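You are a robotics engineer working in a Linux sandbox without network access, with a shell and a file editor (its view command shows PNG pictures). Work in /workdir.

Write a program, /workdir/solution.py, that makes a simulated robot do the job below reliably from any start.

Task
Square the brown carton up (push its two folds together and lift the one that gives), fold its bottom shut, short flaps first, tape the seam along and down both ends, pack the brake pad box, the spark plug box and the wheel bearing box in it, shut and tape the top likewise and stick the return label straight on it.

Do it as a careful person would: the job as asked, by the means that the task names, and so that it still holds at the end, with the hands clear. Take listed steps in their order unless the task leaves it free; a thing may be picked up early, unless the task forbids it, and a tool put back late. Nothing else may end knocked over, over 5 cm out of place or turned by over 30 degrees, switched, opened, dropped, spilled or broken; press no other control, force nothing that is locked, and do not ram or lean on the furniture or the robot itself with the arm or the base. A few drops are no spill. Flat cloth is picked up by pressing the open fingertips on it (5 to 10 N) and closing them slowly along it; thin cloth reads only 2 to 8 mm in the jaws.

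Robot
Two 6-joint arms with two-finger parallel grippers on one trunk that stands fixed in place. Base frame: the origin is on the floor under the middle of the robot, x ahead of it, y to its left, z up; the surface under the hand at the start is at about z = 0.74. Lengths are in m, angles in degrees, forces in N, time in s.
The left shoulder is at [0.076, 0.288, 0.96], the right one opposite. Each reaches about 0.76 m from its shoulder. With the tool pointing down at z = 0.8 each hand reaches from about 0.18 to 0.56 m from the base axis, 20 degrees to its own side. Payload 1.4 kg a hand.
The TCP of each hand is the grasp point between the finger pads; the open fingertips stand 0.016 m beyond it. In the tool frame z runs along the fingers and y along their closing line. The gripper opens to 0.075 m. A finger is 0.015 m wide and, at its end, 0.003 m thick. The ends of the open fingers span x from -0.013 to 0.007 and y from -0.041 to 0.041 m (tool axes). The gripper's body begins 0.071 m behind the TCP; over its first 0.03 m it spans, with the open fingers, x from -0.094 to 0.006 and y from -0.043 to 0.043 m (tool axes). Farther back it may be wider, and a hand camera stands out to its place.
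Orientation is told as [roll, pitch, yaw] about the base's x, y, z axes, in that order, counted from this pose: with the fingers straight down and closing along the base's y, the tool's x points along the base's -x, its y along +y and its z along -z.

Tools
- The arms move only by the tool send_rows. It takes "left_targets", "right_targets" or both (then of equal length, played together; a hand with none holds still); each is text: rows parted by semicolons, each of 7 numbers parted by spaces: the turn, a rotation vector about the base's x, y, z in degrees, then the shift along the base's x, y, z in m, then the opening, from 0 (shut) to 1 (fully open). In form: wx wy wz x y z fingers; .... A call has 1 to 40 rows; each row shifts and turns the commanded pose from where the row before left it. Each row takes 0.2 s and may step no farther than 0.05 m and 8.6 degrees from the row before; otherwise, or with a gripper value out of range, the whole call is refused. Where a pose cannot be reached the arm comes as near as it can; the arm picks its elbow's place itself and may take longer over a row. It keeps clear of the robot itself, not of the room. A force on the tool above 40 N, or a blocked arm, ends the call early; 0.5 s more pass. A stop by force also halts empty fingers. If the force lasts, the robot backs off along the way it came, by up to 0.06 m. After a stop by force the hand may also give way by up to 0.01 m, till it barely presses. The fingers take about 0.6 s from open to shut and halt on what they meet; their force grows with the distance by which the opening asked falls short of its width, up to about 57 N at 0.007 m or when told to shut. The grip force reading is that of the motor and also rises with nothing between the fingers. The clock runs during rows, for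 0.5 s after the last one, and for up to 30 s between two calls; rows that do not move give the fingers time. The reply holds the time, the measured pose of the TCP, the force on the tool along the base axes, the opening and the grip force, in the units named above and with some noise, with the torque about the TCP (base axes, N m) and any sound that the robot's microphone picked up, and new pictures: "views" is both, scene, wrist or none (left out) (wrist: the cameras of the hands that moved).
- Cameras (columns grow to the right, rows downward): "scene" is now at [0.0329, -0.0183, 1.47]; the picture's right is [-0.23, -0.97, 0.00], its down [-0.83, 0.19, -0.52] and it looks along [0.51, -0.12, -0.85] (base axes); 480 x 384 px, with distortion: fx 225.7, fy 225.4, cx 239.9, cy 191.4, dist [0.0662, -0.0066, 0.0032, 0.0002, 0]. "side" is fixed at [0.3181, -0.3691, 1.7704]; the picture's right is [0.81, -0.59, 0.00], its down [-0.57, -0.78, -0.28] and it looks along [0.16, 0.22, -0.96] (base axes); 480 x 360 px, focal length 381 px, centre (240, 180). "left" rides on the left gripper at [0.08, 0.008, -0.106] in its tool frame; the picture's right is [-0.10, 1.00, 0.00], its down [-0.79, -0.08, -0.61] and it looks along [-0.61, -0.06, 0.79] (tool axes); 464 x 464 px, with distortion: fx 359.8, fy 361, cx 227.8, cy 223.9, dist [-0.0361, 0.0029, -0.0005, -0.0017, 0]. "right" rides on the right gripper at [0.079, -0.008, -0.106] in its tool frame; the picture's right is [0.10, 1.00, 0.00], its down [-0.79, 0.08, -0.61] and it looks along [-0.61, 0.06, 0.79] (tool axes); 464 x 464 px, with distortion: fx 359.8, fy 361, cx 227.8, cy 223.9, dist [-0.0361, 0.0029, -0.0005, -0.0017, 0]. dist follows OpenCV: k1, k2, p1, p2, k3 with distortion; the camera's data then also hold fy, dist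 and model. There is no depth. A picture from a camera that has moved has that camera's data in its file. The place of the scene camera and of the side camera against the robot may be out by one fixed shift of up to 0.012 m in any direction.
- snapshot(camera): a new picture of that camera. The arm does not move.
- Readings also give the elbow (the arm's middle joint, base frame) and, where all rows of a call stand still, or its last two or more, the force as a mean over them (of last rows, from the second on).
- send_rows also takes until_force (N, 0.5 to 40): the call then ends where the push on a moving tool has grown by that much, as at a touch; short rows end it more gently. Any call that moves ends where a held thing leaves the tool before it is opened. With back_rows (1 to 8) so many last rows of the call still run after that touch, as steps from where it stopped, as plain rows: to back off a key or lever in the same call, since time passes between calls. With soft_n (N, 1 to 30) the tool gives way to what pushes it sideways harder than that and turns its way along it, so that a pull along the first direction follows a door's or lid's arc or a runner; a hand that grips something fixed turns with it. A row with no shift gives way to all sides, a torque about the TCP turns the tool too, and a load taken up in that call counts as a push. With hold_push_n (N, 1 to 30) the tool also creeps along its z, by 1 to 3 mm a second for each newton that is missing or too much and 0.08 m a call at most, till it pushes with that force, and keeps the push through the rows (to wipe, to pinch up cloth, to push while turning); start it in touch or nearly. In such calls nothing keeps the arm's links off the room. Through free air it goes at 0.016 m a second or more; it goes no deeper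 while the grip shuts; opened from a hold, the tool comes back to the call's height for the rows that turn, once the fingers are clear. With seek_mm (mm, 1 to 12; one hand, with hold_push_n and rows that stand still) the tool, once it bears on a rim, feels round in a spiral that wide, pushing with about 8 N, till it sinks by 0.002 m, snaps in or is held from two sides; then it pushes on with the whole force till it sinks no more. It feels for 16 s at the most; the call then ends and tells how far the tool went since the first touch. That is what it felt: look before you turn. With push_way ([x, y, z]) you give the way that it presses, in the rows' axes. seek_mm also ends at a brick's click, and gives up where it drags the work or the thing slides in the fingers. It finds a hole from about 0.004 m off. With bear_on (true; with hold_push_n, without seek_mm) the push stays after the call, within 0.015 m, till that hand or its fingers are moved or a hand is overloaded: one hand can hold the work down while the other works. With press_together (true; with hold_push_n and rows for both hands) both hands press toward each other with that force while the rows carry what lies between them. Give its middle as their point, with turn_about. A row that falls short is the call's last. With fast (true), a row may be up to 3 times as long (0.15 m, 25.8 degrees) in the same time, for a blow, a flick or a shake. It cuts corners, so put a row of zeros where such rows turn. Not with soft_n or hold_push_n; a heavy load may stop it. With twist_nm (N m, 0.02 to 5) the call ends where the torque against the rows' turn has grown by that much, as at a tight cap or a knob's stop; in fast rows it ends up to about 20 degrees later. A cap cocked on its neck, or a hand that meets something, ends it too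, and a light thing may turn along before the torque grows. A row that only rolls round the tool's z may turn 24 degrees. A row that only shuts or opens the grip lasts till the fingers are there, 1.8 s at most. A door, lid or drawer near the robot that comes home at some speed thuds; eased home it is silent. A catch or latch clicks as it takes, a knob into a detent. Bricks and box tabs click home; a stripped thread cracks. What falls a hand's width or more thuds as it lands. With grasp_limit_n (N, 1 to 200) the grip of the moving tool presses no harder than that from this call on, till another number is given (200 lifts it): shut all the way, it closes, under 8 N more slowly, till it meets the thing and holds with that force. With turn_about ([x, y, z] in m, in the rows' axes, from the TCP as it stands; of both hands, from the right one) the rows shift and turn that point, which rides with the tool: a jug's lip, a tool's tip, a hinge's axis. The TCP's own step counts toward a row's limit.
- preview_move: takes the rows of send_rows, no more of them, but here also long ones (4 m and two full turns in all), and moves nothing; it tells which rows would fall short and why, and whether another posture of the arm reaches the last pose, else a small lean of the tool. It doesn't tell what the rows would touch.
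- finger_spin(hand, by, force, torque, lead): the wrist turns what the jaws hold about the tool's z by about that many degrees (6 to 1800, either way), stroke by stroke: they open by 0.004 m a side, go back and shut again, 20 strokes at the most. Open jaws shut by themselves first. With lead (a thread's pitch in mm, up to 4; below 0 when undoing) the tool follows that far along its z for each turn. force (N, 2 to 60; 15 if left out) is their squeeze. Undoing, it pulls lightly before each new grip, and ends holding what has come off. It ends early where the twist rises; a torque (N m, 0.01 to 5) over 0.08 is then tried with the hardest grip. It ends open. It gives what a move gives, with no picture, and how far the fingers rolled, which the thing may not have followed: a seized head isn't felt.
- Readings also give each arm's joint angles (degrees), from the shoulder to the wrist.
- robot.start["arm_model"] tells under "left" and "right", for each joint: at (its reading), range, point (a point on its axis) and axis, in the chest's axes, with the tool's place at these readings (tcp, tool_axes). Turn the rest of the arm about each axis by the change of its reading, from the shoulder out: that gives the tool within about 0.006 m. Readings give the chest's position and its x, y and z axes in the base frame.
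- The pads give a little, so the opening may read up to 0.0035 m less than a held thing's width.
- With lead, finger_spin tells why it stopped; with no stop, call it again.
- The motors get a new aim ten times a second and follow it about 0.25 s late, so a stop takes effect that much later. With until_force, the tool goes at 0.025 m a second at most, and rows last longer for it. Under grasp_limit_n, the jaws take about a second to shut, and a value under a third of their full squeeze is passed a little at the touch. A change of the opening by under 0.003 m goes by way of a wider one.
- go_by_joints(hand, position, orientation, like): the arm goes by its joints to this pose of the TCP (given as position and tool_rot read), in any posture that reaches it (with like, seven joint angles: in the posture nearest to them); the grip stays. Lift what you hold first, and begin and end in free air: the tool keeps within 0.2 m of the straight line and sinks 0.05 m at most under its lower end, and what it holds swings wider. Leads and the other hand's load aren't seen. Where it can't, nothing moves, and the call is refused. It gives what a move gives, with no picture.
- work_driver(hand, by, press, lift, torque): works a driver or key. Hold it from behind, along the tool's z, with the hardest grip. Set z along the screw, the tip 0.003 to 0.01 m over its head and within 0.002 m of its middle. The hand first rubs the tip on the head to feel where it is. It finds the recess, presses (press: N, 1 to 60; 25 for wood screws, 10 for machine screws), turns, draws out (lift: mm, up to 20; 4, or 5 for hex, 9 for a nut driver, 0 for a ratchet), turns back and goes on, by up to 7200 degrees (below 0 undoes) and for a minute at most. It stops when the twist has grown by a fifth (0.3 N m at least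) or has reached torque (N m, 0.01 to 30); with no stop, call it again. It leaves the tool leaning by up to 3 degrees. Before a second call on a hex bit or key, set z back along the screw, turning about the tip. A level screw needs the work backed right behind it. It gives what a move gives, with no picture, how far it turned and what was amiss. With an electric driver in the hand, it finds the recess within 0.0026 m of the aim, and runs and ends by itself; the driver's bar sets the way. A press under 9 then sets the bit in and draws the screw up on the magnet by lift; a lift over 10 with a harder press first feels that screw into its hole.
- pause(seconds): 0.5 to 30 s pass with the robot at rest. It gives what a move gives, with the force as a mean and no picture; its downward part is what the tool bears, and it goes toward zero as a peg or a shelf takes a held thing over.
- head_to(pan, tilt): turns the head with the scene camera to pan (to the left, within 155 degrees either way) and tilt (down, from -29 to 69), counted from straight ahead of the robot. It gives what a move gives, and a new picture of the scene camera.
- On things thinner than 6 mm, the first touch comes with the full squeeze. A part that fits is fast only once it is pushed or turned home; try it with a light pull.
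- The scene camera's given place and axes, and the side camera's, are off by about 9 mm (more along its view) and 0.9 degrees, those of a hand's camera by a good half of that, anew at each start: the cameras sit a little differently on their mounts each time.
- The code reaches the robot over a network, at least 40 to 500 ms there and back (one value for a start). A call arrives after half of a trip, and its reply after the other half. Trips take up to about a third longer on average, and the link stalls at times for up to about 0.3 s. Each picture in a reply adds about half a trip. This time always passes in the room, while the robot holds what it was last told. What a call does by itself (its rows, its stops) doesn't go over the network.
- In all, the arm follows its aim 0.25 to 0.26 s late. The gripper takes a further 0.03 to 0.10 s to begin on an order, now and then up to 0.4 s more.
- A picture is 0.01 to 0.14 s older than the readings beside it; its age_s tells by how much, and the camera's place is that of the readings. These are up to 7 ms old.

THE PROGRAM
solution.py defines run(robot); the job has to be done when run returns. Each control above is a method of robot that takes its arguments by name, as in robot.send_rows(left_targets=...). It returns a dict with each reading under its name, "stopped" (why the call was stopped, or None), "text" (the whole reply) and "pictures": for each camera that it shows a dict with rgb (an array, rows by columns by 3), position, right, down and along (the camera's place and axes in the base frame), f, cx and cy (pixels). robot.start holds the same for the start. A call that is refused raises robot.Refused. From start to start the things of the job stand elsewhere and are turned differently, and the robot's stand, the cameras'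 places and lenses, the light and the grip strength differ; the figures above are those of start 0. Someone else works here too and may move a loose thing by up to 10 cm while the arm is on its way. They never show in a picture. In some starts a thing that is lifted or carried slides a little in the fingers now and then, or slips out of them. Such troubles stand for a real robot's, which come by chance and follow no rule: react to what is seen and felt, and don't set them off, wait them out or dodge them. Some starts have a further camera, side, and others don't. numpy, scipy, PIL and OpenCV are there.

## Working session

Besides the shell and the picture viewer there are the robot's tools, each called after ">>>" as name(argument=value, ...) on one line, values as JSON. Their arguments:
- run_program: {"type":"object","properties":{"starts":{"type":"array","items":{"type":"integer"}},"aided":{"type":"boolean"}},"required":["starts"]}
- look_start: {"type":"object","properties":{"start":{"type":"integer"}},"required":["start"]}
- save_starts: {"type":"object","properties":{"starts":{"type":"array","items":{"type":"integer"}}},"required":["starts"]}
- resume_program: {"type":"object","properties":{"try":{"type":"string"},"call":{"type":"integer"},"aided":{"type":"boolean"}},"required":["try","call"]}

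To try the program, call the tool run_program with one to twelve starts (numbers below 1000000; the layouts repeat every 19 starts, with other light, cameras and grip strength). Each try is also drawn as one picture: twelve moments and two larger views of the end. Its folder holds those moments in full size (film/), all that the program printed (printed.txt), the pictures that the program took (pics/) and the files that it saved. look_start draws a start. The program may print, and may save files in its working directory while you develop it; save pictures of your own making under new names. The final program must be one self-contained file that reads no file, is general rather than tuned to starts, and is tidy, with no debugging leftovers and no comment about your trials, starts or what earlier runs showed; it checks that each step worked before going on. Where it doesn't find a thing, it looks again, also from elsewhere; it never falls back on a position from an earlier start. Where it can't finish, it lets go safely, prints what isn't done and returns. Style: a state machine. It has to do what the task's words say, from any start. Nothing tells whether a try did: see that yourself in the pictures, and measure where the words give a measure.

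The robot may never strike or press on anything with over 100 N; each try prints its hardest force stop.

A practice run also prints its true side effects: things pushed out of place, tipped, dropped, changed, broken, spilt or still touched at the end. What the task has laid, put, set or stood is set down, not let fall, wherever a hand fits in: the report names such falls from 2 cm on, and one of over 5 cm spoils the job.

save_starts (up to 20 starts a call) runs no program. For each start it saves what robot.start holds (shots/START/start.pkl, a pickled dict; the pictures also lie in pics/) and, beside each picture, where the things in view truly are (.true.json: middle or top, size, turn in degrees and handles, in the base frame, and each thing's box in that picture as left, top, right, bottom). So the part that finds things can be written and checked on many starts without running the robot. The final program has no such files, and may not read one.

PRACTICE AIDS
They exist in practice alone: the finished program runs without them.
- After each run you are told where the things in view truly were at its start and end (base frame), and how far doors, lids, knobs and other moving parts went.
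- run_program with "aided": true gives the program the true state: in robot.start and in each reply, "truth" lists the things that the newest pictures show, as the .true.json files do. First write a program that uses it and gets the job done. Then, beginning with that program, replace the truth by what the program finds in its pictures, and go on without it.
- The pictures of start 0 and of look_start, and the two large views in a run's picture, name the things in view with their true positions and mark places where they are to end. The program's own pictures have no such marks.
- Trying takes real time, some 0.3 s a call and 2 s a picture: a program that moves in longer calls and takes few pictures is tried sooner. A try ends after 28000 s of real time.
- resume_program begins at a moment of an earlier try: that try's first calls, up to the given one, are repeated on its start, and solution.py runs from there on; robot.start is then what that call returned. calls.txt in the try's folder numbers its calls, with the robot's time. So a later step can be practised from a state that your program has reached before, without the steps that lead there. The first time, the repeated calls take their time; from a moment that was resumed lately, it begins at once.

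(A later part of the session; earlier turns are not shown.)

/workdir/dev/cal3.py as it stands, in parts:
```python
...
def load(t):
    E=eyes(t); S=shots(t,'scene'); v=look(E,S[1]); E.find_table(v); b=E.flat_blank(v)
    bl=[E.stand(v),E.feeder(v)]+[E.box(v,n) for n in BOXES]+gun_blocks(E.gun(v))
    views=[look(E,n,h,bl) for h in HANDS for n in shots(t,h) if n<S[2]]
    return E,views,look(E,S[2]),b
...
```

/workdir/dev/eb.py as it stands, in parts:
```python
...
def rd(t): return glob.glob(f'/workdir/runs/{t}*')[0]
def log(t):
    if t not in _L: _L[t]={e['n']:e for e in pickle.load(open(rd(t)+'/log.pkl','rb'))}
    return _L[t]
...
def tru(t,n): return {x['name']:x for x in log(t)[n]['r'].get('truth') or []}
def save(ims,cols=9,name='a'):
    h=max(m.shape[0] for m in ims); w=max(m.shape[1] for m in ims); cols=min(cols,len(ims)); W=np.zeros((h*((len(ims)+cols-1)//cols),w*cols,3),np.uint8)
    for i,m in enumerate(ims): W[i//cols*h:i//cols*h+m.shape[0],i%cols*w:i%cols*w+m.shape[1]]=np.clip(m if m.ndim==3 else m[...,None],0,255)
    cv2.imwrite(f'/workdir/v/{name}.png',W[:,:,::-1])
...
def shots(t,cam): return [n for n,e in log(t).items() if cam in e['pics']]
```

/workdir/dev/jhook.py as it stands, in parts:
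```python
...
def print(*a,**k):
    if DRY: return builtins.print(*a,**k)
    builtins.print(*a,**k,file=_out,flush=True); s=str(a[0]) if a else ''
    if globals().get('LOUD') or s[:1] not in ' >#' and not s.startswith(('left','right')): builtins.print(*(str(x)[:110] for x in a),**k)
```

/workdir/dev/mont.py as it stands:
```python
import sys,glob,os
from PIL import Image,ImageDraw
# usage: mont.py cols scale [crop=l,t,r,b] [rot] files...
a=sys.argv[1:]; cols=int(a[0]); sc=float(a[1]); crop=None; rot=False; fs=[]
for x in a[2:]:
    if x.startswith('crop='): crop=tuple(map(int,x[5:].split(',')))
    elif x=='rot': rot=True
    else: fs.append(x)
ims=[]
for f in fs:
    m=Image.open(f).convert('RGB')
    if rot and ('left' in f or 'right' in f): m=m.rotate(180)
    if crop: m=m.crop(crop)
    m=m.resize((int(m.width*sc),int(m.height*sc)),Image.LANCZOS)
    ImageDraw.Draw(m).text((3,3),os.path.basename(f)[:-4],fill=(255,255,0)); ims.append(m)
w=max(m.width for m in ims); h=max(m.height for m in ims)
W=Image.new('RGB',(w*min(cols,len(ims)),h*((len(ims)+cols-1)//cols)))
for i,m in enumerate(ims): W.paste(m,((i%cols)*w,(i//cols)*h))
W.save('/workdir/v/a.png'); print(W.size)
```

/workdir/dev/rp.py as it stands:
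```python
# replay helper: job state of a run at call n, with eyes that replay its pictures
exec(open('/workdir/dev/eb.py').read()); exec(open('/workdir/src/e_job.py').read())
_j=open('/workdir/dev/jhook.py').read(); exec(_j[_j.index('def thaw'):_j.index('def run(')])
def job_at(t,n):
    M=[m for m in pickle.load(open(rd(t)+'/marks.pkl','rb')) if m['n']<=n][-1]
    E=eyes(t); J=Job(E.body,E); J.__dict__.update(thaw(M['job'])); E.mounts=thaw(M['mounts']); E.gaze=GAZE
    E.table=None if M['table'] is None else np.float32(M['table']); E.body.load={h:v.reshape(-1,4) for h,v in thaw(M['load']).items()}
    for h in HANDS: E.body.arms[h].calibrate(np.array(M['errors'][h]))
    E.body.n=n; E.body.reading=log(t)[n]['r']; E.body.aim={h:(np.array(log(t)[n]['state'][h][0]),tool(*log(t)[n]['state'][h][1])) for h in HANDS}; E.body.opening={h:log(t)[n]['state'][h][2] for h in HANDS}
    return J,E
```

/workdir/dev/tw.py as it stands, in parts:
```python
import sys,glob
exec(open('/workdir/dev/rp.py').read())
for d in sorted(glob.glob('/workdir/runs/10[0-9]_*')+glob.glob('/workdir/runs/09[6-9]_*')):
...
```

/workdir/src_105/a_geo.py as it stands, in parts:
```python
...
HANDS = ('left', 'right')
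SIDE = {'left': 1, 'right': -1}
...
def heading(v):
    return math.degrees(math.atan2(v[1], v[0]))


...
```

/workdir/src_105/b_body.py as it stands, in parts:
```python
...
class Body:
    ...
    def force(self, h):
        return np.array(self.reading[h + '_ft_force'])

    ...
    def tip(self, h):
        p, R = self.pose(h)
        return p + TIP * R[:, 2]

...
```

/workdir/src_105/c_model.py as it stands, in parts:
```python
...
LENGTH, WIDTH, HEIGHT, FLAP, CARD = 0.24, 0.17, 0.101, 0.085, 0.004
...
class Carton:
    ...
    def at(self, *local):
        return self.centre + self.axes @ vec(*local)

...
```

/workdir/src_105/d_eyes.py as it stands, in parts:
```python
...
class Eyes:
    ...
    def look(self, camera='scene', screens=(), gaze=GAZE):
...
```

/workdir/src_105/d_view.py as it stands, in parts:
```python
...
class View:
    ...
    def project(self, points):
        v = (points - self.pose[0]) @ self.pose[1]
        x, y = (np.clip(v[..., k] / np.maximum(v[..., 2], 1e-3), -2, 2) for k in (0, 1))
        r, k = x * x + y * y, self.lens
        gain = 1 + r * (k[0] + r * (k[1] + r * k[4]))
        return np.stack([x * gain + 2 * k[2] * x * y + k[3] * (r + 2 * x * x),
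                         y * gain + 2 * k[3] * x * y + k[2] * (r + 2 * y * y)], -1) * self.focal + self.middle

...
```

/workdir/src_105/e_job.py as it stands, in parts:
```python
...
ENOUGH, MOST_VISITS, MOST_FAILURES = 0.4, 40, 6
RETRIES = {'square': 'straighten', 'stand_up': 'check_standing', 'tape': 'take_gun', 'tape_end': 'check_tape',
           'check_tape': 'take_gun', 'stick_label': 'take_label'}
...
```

```bash
cd /workdir; cat > /tmp/t.py <<'E'
exec(open('/workdir/dev/rp.py').read())
ims=[]
for s in (63,75,60,61,68):
    t='105_start%d'%s; M=pickle.load(open(rd(t)+'/marks.pkl','rb'))
    for k,m in enumerate(M):
        if m['state']!='check_tape': continue
        J,E=job_at(t,M[k+1]['n']); K=J.carton
        for h in HANDS:
            if h=='left' and not (s==60 and J.face=='top'): continue
            n=[n for n in shots(t,h) if m['n']<n<=M[k+1]['n']][-1]
            v=look(E,n,h); top=HEIGHT/2+CARD
            wall=np.array([K.at(SIDE[h]*(LENGTH/2+CARD),y,top-z) for z in (0.012,0.018,0.024,0.03) for y in (-0.008,0,0.008)])
            im=np.clip(v.rgb*1.8,0,255).astype(np.uint8)
            for u in v.project(wall): cv2.circle(im,tuple(int(x) for x in u),1,(0,0,255),-1)
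            cv2.putText(im,'%d %d %s'%(s,n,h),(5,20),0,0.6,(255,255,0),1)
            ims.append(cv2.resize(im,(350,350)))
        if s in(63,75,68): break
save(ims,4)
E
python3 /tmp/t.py
```

```text
(no output)
```

View /workdir/v/a.png

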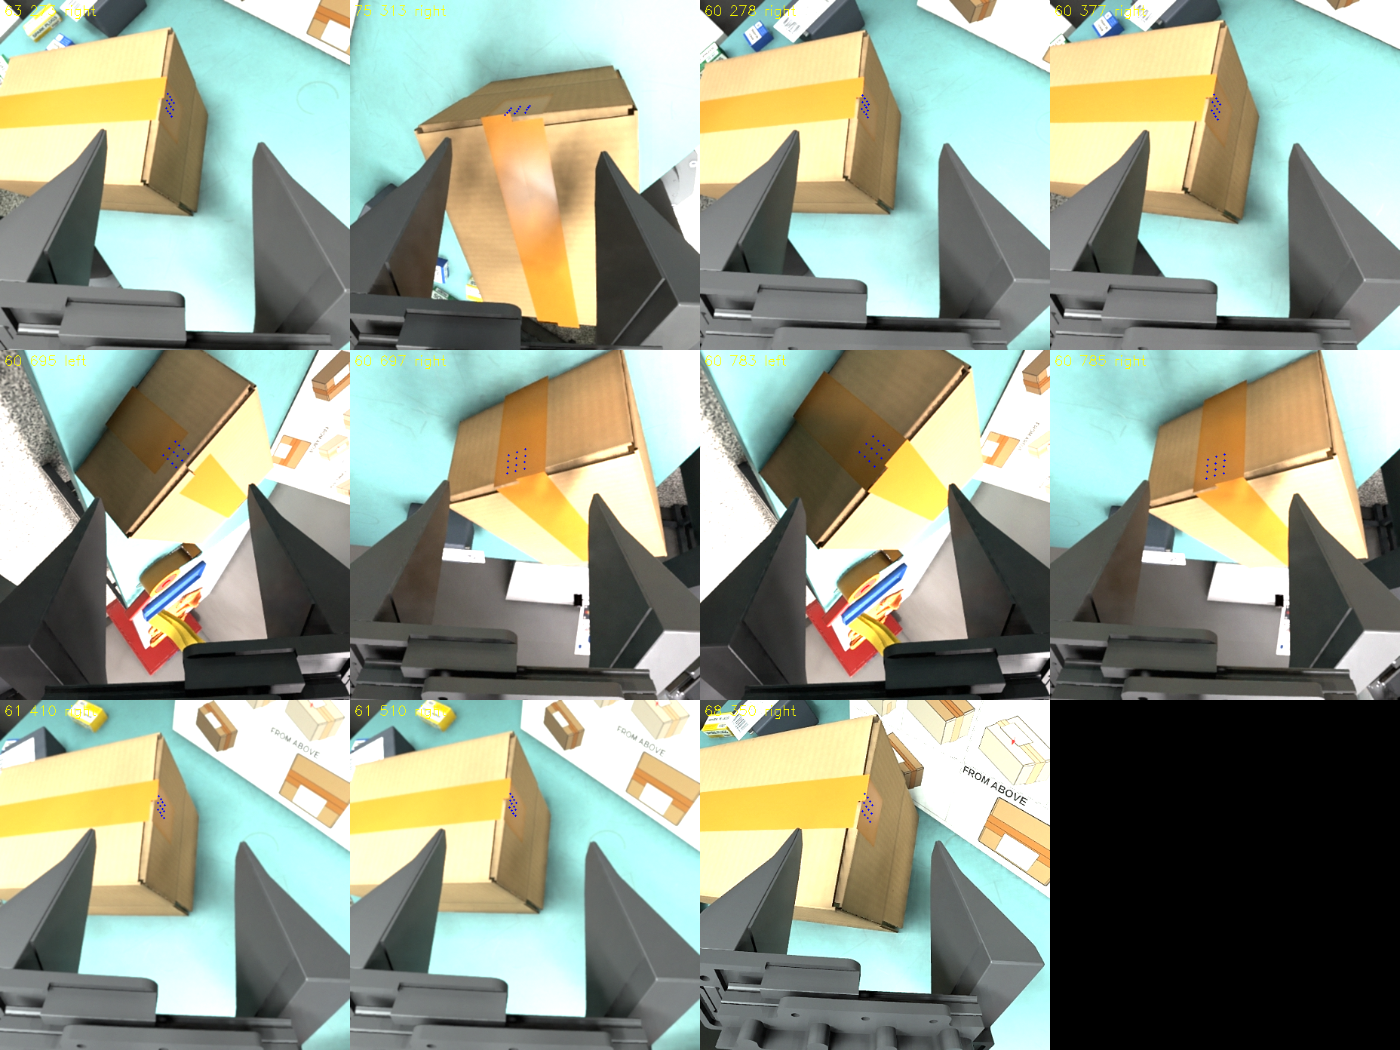

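```bash
cd /workdir; for s in 57 61 64; do echo == $s; grep -v "^   \(vs\|close\|in hand\)\|^>" runs/105_start$s/dev.txt | cut -c1-210 | awk '/fold_short/{if(!f){f=1}} !f || /Trouble/ || (f&&0)' | tail -32; done
```

```text
== 57
## 141 square
Trouble in square: a move was cut short: stopped in row 25 (left hand): the force on the tool passed its limit at 40 N (the readings are from after the stop); the comman ['square:1778', 'follow:2498', 'follow:3
## 148 recover
## 155 straighten
## 155 square
## 165 check_square
## 168 stand_up
   pinch ('left', 3, 50, 0.05, 18) -0.61
Trouble in stand_up: the hands have no room at the long flaps ['step:2323', 'stand_up:1799', 'carry_by_flap:1629'].
## 168 recover
## 171 check_standing
   K 172 [ 407 -309] 95 [0 0 0 0] | true [ 419 -289] -84 bw 95
## 172 check_square
## 173 stand_up
   pinch ('left', 3, 50, 0.05, 18) -0.6
Trouble in stand_up: the hands have no room at the long flaps ['step:2323', 'stand_up:1799', 'carry_by_flap:1629'].
## 173 recover
## 176 check_standing
   K 177 [ 407 -309] 95 [0 0 0 0] | true [ 419 -289] -84 bw 95
## 177 check_square
## 178 stand_up
   pinch ('left', 3, 50, 0.05, 18) -0.6
Trouble in stand_up: the hands have no room at the long flaps ['step:2323', 'stand_up:1799', 'carry_by_flap:1629'].
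## 178 recover
## 181 check_standing
   K 182 [ 407 -308] 95 [0 0 0 0] | true [ 419 -289] -84 bw 95
## 182 check_square
## 183 stand_up
   pinch ('left', 3, 50, 0.05, 18) -0.59
Trouble in stand_up: the hands have no room at the long flaps ['step:2323', 'stand_up:1799', 'carry_by_flap:1629'].
## 183 recover
## 186 check_standing
== 61
## 0 survey
   calibrated 16 1.0 1.5 0
## 44 clear
   loosen [0.246 0.037 0.766] [-0.013 -0.022  0.   ] 0.7250000000000002
   aside spark [0.58  0.18  0.753] 0.9
   loosen [0.254 0.169 0.774] [0.   0.15 0.  ] 0.3500000000000002
   aside brake [0.26  0.28  0.755] 0.85
## 116 straighten
   drag [ 0.399 -0.235] -27 -> [ 0.39 -0.23] -27 0.049
## 134 square
Trouble in square: the fold does not give ['run:2433', 'step:2323', 'square:1773'].
## 143 recover
## 149 straighten
## 149 square
Trouble in square: a fingertip slid over its fold ['run:2433', 'step:2323', 'square:1766'].
## 155 recover
## 161 straighten
   drag [ 0.385 -0.153] 0 -> [ 0.39 -0.23] 0 -0.004
## 177 square
Trouble in square: a move was cut short: stopped in row 7 (right hand): the force on the tool passed its limit at 40 N (the readings are from after the stop); the comman ['square:1767', 'follow:2498', 'follow:3
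## 184 recover
## 192 straighten
   drag [ 0.385 -0.146] 2 -> [ 0.39 -0.23] 2 -0.0
## 208 square
## 221 check_square
## 224 stand_up
   pinch ('left', 3, 30, 0.02, 28) 0.72
## 235 check_standing
   K 237 [ 448 -136] 88 [ 5  1 -2  3] | true [ 365 -130] -90 rw 86
Trouble in check_tape: the tape does not lie all along the seam and down both ends ['run:2433', 'step:2323', 'check_tape:2114'].
Trouble in pack: the hand missed the brake box ['step:2323', 'pack:2223', 'pick_box:2166'].
Trouble in pack: a move was cut short: stopped in row 2 (left hand): the force on the tool passed its limit at 46 N (the readings are from after the stop); the command ['track:321', 'follow:2498', 'follow:314']
== 64
## 0 survey
   calibrated 16 1.0 1.4 0
## 50 clear
   rest [ 0.39 -0.62  0.77] 34.99999999999999 0.76
   aside spark [0.36  0.22  0.752] 0.9
   aside brake [0.4   0.12  0.755] 0.48
## 108 straighten
   drag [ 0.513 -0.228] -89 -> [ 0.36 -0.26] -32 0.072
   drag [ 0.367 -0.254] -62 -> [ 0.36 -0.26] -32 0.072
   drag [ 0.363 -0.261] -36 -> [ 0.36 -0.26] -32 0.073
## 163 square
Trouble in square: a move was cut short: stopped in row 12 (left hand): the arm was blocked (hand on something outside); the commanded pose is now the measured one ['square:1767', 'follow:2498', 'follow:314'].
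## 170 recover
## 178 straighten
## 178 square
## 191 check_square
## 194 stand_up
   pinch ('left', 3, 40, 0.02, 28) 0.72
left [0.17 0.55 1.02] [66. -3. 84. 84. -2. -6.] room 19.0 gap 0.171 52 own 0.171
left [ 0.1815 -0.1804  0.9208] [-93.  31.  97.  -5.  48. -45.] room 32.0 gap 0.012 25 own 0.012
## 205 check_standing
   K 207 [ 443 -174] 85 [ 7 -1 -5 -3] | true [ 351 -159] -95 rw 75
Trouble in turn_over: a move was cut short: out of reach ['carry:1589', 'follow:2498', 'follow:314'].
Trouble in turn_over: a move was cut short: out of reach ['carry:1589', 'follow:2498', 'follow:314'].
Trouble in turn_over: a move was cut short: out of reach ['carry:1589', 'follow:2498', 'follow:314'].
```

```bash
cd /workdir; python3 dev/mont.py 4 0.75 $(ls runs/105_start57/c*_scene.png | tail -22 | awk 'NR%3==1')
```

```text
(1440, 576)
```

View /workdir/v/a.png

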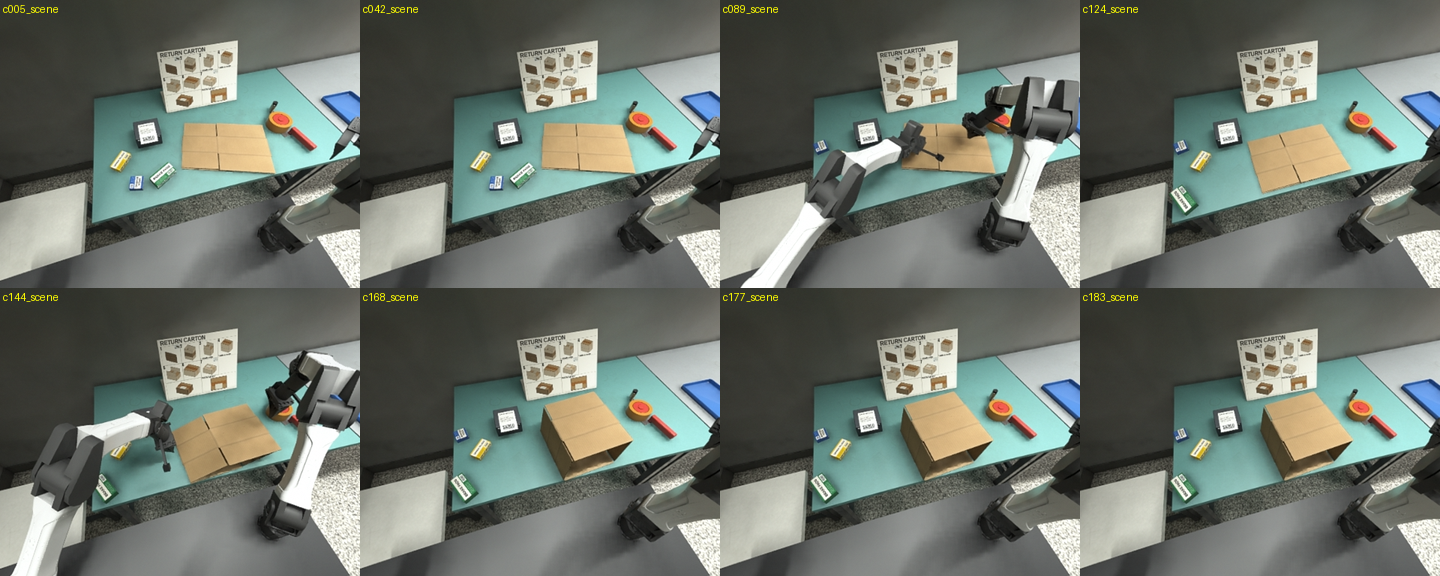

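```bash
cd /workdir; cat > /tmp/t.py <<'E'
exec(open('/workdir/dev/rp.py').read())
I=lambda v:' '.join('%4d'%round(x) for x in v)
for t,a,b in (('105_start57',124,148),('105_start61',134,143),('105_start61',149,155),('105_start61',177,184),('105_start61',208,216),('105_start64',163,170),('105_start58',0,0)):
    M=pickle.load(open(rd(t)+'/marks.pkl','rb')); L=log(t)
    if not a: a=[m['n'] for m in M if m['state']=='square'][0]; b=a+9
    J,E=job_at(t,a); B=E.body; K=J.blank; print(t,a,K.fold,round(heading(K.axes[:,0])),round(K.angle),[(m['n'],m['state']) for m in M if a<=m['n']<=b],np.degrees(B.arms['left'].errors).round(1))
    for n in range(a+1,b+1):
        e=L[n]; B.reading=e['r']
        if e['name']!='send_rows' or np.linalg.norm(B.tip('left')-K.fold)>0.3: continue
        T=tru(t,n); w=[x for k,x in T.items() if 'wall' in k]
        print(n,*['%s %s F %s |'%(h[0],I(1e3*(B.tip(h)-K.fold)@K.axes),I(B.force(h)@K.axes)) for h in HANDS],(e['r']['stopped'] or '')[:45])
E
python3 /tmp/t.py
```

```text
105_start57 124 [ 0.4166 -0.103   0.74  ] 90 1 [(124, 'straighten'), (124, 'square'), (134, 'recover'), (141, 'straighten'), (141, 'square'), (148, 'recover')] [-1.3  0.2  0.3 -0.2 -0.8 -1.5]
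125 l   28    5   51 F    2    3   -1 | r -449  241  258 F    0    0   -1 | 
126 l   26    4   51 F    2    2    1 | r -426    8   47 F    2    3    0 | 
128 l   32   10   -2 F    1    0    7 | r -431    0    3 F    1    0    0 | 
129 l   32   10   -2 F    2    1    8 | r -400   -5    1 F   -7    0    4 | 
130 l   21    9    0 F    7   -1    6 | r -386   -6    1 F  -11   -2    6 | 
131 l   17   10    1 F   21    2    3 | r -380   -2   -2 F  -24    0    5 | 
132 l   20    9    0 F    9    1    4 | r -367   -4   70 F  -14   -1    3 | 
133 l   23    8   -1 F    2   -1    7 | r -266   -1  137 F   -3   -2    1 | 
134 l  -89    7    1 F    4    2    0 | r -374   -1  144 F    0    2    0 | stopped in row 25 (left hand): the force on t
135 l  -88    8    1 F    3    3    1 | r -375   -2  144 F    0    1    0 | 
136 l  -75   15  146 F   -2   -3    0 | r -375   -2  144 F    1    1    0 | 
142 l    5   19   53 F    2    4    0 | r -450  243  263 F   -1    0    0 | 
143 l    3   19   54 F    3    2    0 | r -436    2  114 F    3    4    0 | 
145 l   10   27   -2 F    2    0    9 | r -440   -2   66 F    1   -1    1 | 
146 l   10   27   -2 F    3    1    9 | r -388    6   50 F   -6   -2    1 | 
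147 l   -2   20    0 F    1   -1    6 | r -281   10  132 F   -2   -3    0 | 
148 l -108   21    1 F    4    2   -1 | r -389   -1  146 F    0    0    1 | stopped in row 25 (left hand): the force on t
105_start61 134 [ 0.3867 -0.0274  0.74  ] 93 0 [(134, 'straighten'), (134, 'square'), (143, 'recover')] [-0.7  0.8  0.  -0.1  0.7 -1.4]
135 l   23    0   52 F    1    2    0 | r -515  237  258 F    0    1   -1 | 
136 l   22    0   52 F    1    2    1 | r -423   10   50 F    1    1   -1 | 
138 l   32    8   -2 F    1    3    7 | r -430    0    1 F    0    1    0 | 
139 l   32    8   -2 F    0    3    9 | r -399   -6    0 F   -6   -1    4 | 
140 l   26    9    0 F    6    3   11 | r -383   -7   -1 F  -12   -1    5 | 
141 l   22    9    1 F   20    4    8 | r -378   -6   -2 F  -24    0    5 | 
142 l   26    9    0 F    9    2    7 | r -374   -7   66 F  -15   -1    0 | 
143 l   29    7    2 F   -6    3    7 | r -397   -2    7 F    1    1    2 | 
105_start61 149 [ 0.3838 -0.0055  0.74  ] 93 0 [(149, 'straighten'), (149, 'square'), (155, 'recover')] [-0.7  0.8  0.  -0.1  0.7 -1.4]
150 l   26   -4   55 F    1    0    0 | r -539  233  264 F   -1    0    1 | 
151 l   26   -4   54 F   -1    1    0 | r -430   -1   54 F    0    0    1 | 
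153 l   26    0   16 F    3    7   15 | r -430    2    1 F    0    0    1 | 
154 l   26   -1   16 F    3    6   17 | r -401   -4   -1 F   -5   -1    4 | 
155 l   -9   -3   11 F    0    0    0 | r -353    0    0 F   -5    0    5 | 
105_start61 177 [ 0.388  -0.0188  0.74  ] 91 0 [(177, 'straighten'), (177, 'square'), (184, 'recover')] [-0.7  0.8  0.  -0.1  0.7 -1.4]
178 l   28    7   51 F    2    2    1 | r -528  224  258 F    0   -1    0 | 
179 l   27    3   51 F    1    2    0 | r -432    1   54 F   -1    1    1 | 
181 l   31    3    4 F    3    3   10 | r -432    2    1 F   -1   -1    1 | 
182 l   31    3    4 F    3    4   12 | r -394   -5    0 F   -4   -1    8 | 
183 l   21   -1    3 F    7   -1    6 | r -384   -4    0 F  -12   -1    5 | 
184 l  -28    3   22 F    0   -1    0 | r -342    8    2 F    0   -1    0 | stopped in row 7 (right hand): the force on t
105_start61 208 [ 0.3922 -0.0194  0.74  ] 90 0 [(208, 'straighten'), (208, 'square')] [-0.7  0.8  0.  -0.1  0.7 -1.4]
209 l   20    0   58 F    0    0    1 | r -532  218  258 F   -1   -1   -1 | 
210 l   21    0   57 F    0    1    1 | r -431    1   53 F    0    0    0 | 
212 l   31    8   -2 F    1    2    6 | r -430    4    0 F    0    1    3 | 
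213 l   32    7   -2 F    0    2    9 | r -400   -1    0 F   -7    0    6 | 
214 l   28    8   -1 F    8    2    8 | r -382   -2    0 F  -11    0    6 | 
215 l   22    8    1 F   26    2    7 | r -375    0   -1 F  -29    0    5 | 
216 l   28    8    0 F   10    1    5 | r -363   -4   70 F  -12   -1    2 | 
105_start64 163 [ 0.3384 -0.0637  0.74  ] 97 0 [(163, 'straighten'), (163, 'square'), (170, 'recover')] [ 0.9  0.9 -0.   1.8  1.6 -1.5]
164 l   24   -2   57 F    0    1    0 | r -465  224  257 F    0    0   -1 | 
165 l   22   -3   57 F    1    0    1 | r -426    6   48 F    2    0    0 | 
167 l   35    9   -2 F    2    0    9 | r -431   -1    1 F    0    0    1 | 
168 l   35    9   -2 F    2    1    8 | r -397   -8   -1 F   -6    0    6 | 
169 l   32    9    0 F    8    0    9 | r -376   -9   -1 F  -11   -2    5 | 
170 l   33   10    0 F    2    0    3 | r -379  -10    0 F   -2    1    3 | stopped in row 12 (left hand): the arm was bl
105_start58 81 [ 0.3567 -0.0315  0.74  ] 94 0 [(81, 'clear'), (81, 'straighten'), (81, 'square')] [-0.7  0.6  0.4  0.5 -0.7 -0.2]
82 l   24   -4   57 F    1    0    1 | r -512  216  263 F    0    1    0 | 
83 l   24   -4   57 F    1    0    0 | r -431    1   53 F    0    0    0 | 
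85 l   36    9   -3 F    2    1    7 | r -431    0    1 F    0    0    1 | 
86 l   36    9   -3 F    3    1    8 | r -398   -6    0 F   -8   -2    6 | 
87 l   33    9   -2 F    8   -1    9 | r -372   -7   -1 F  -10   -1    6 | 
88 l   30    8    0 F   20    0    6 | r -367   -5   -2 F  -21   -1    5 | 
89 l   32    9   -1 F   10    2    5 | r -355   -2   69 F  -13   -2    3 | 
90 l   35   10   -2 F    3    0    7 | r -266   -3  136 F   -3   -1    2 | 
```

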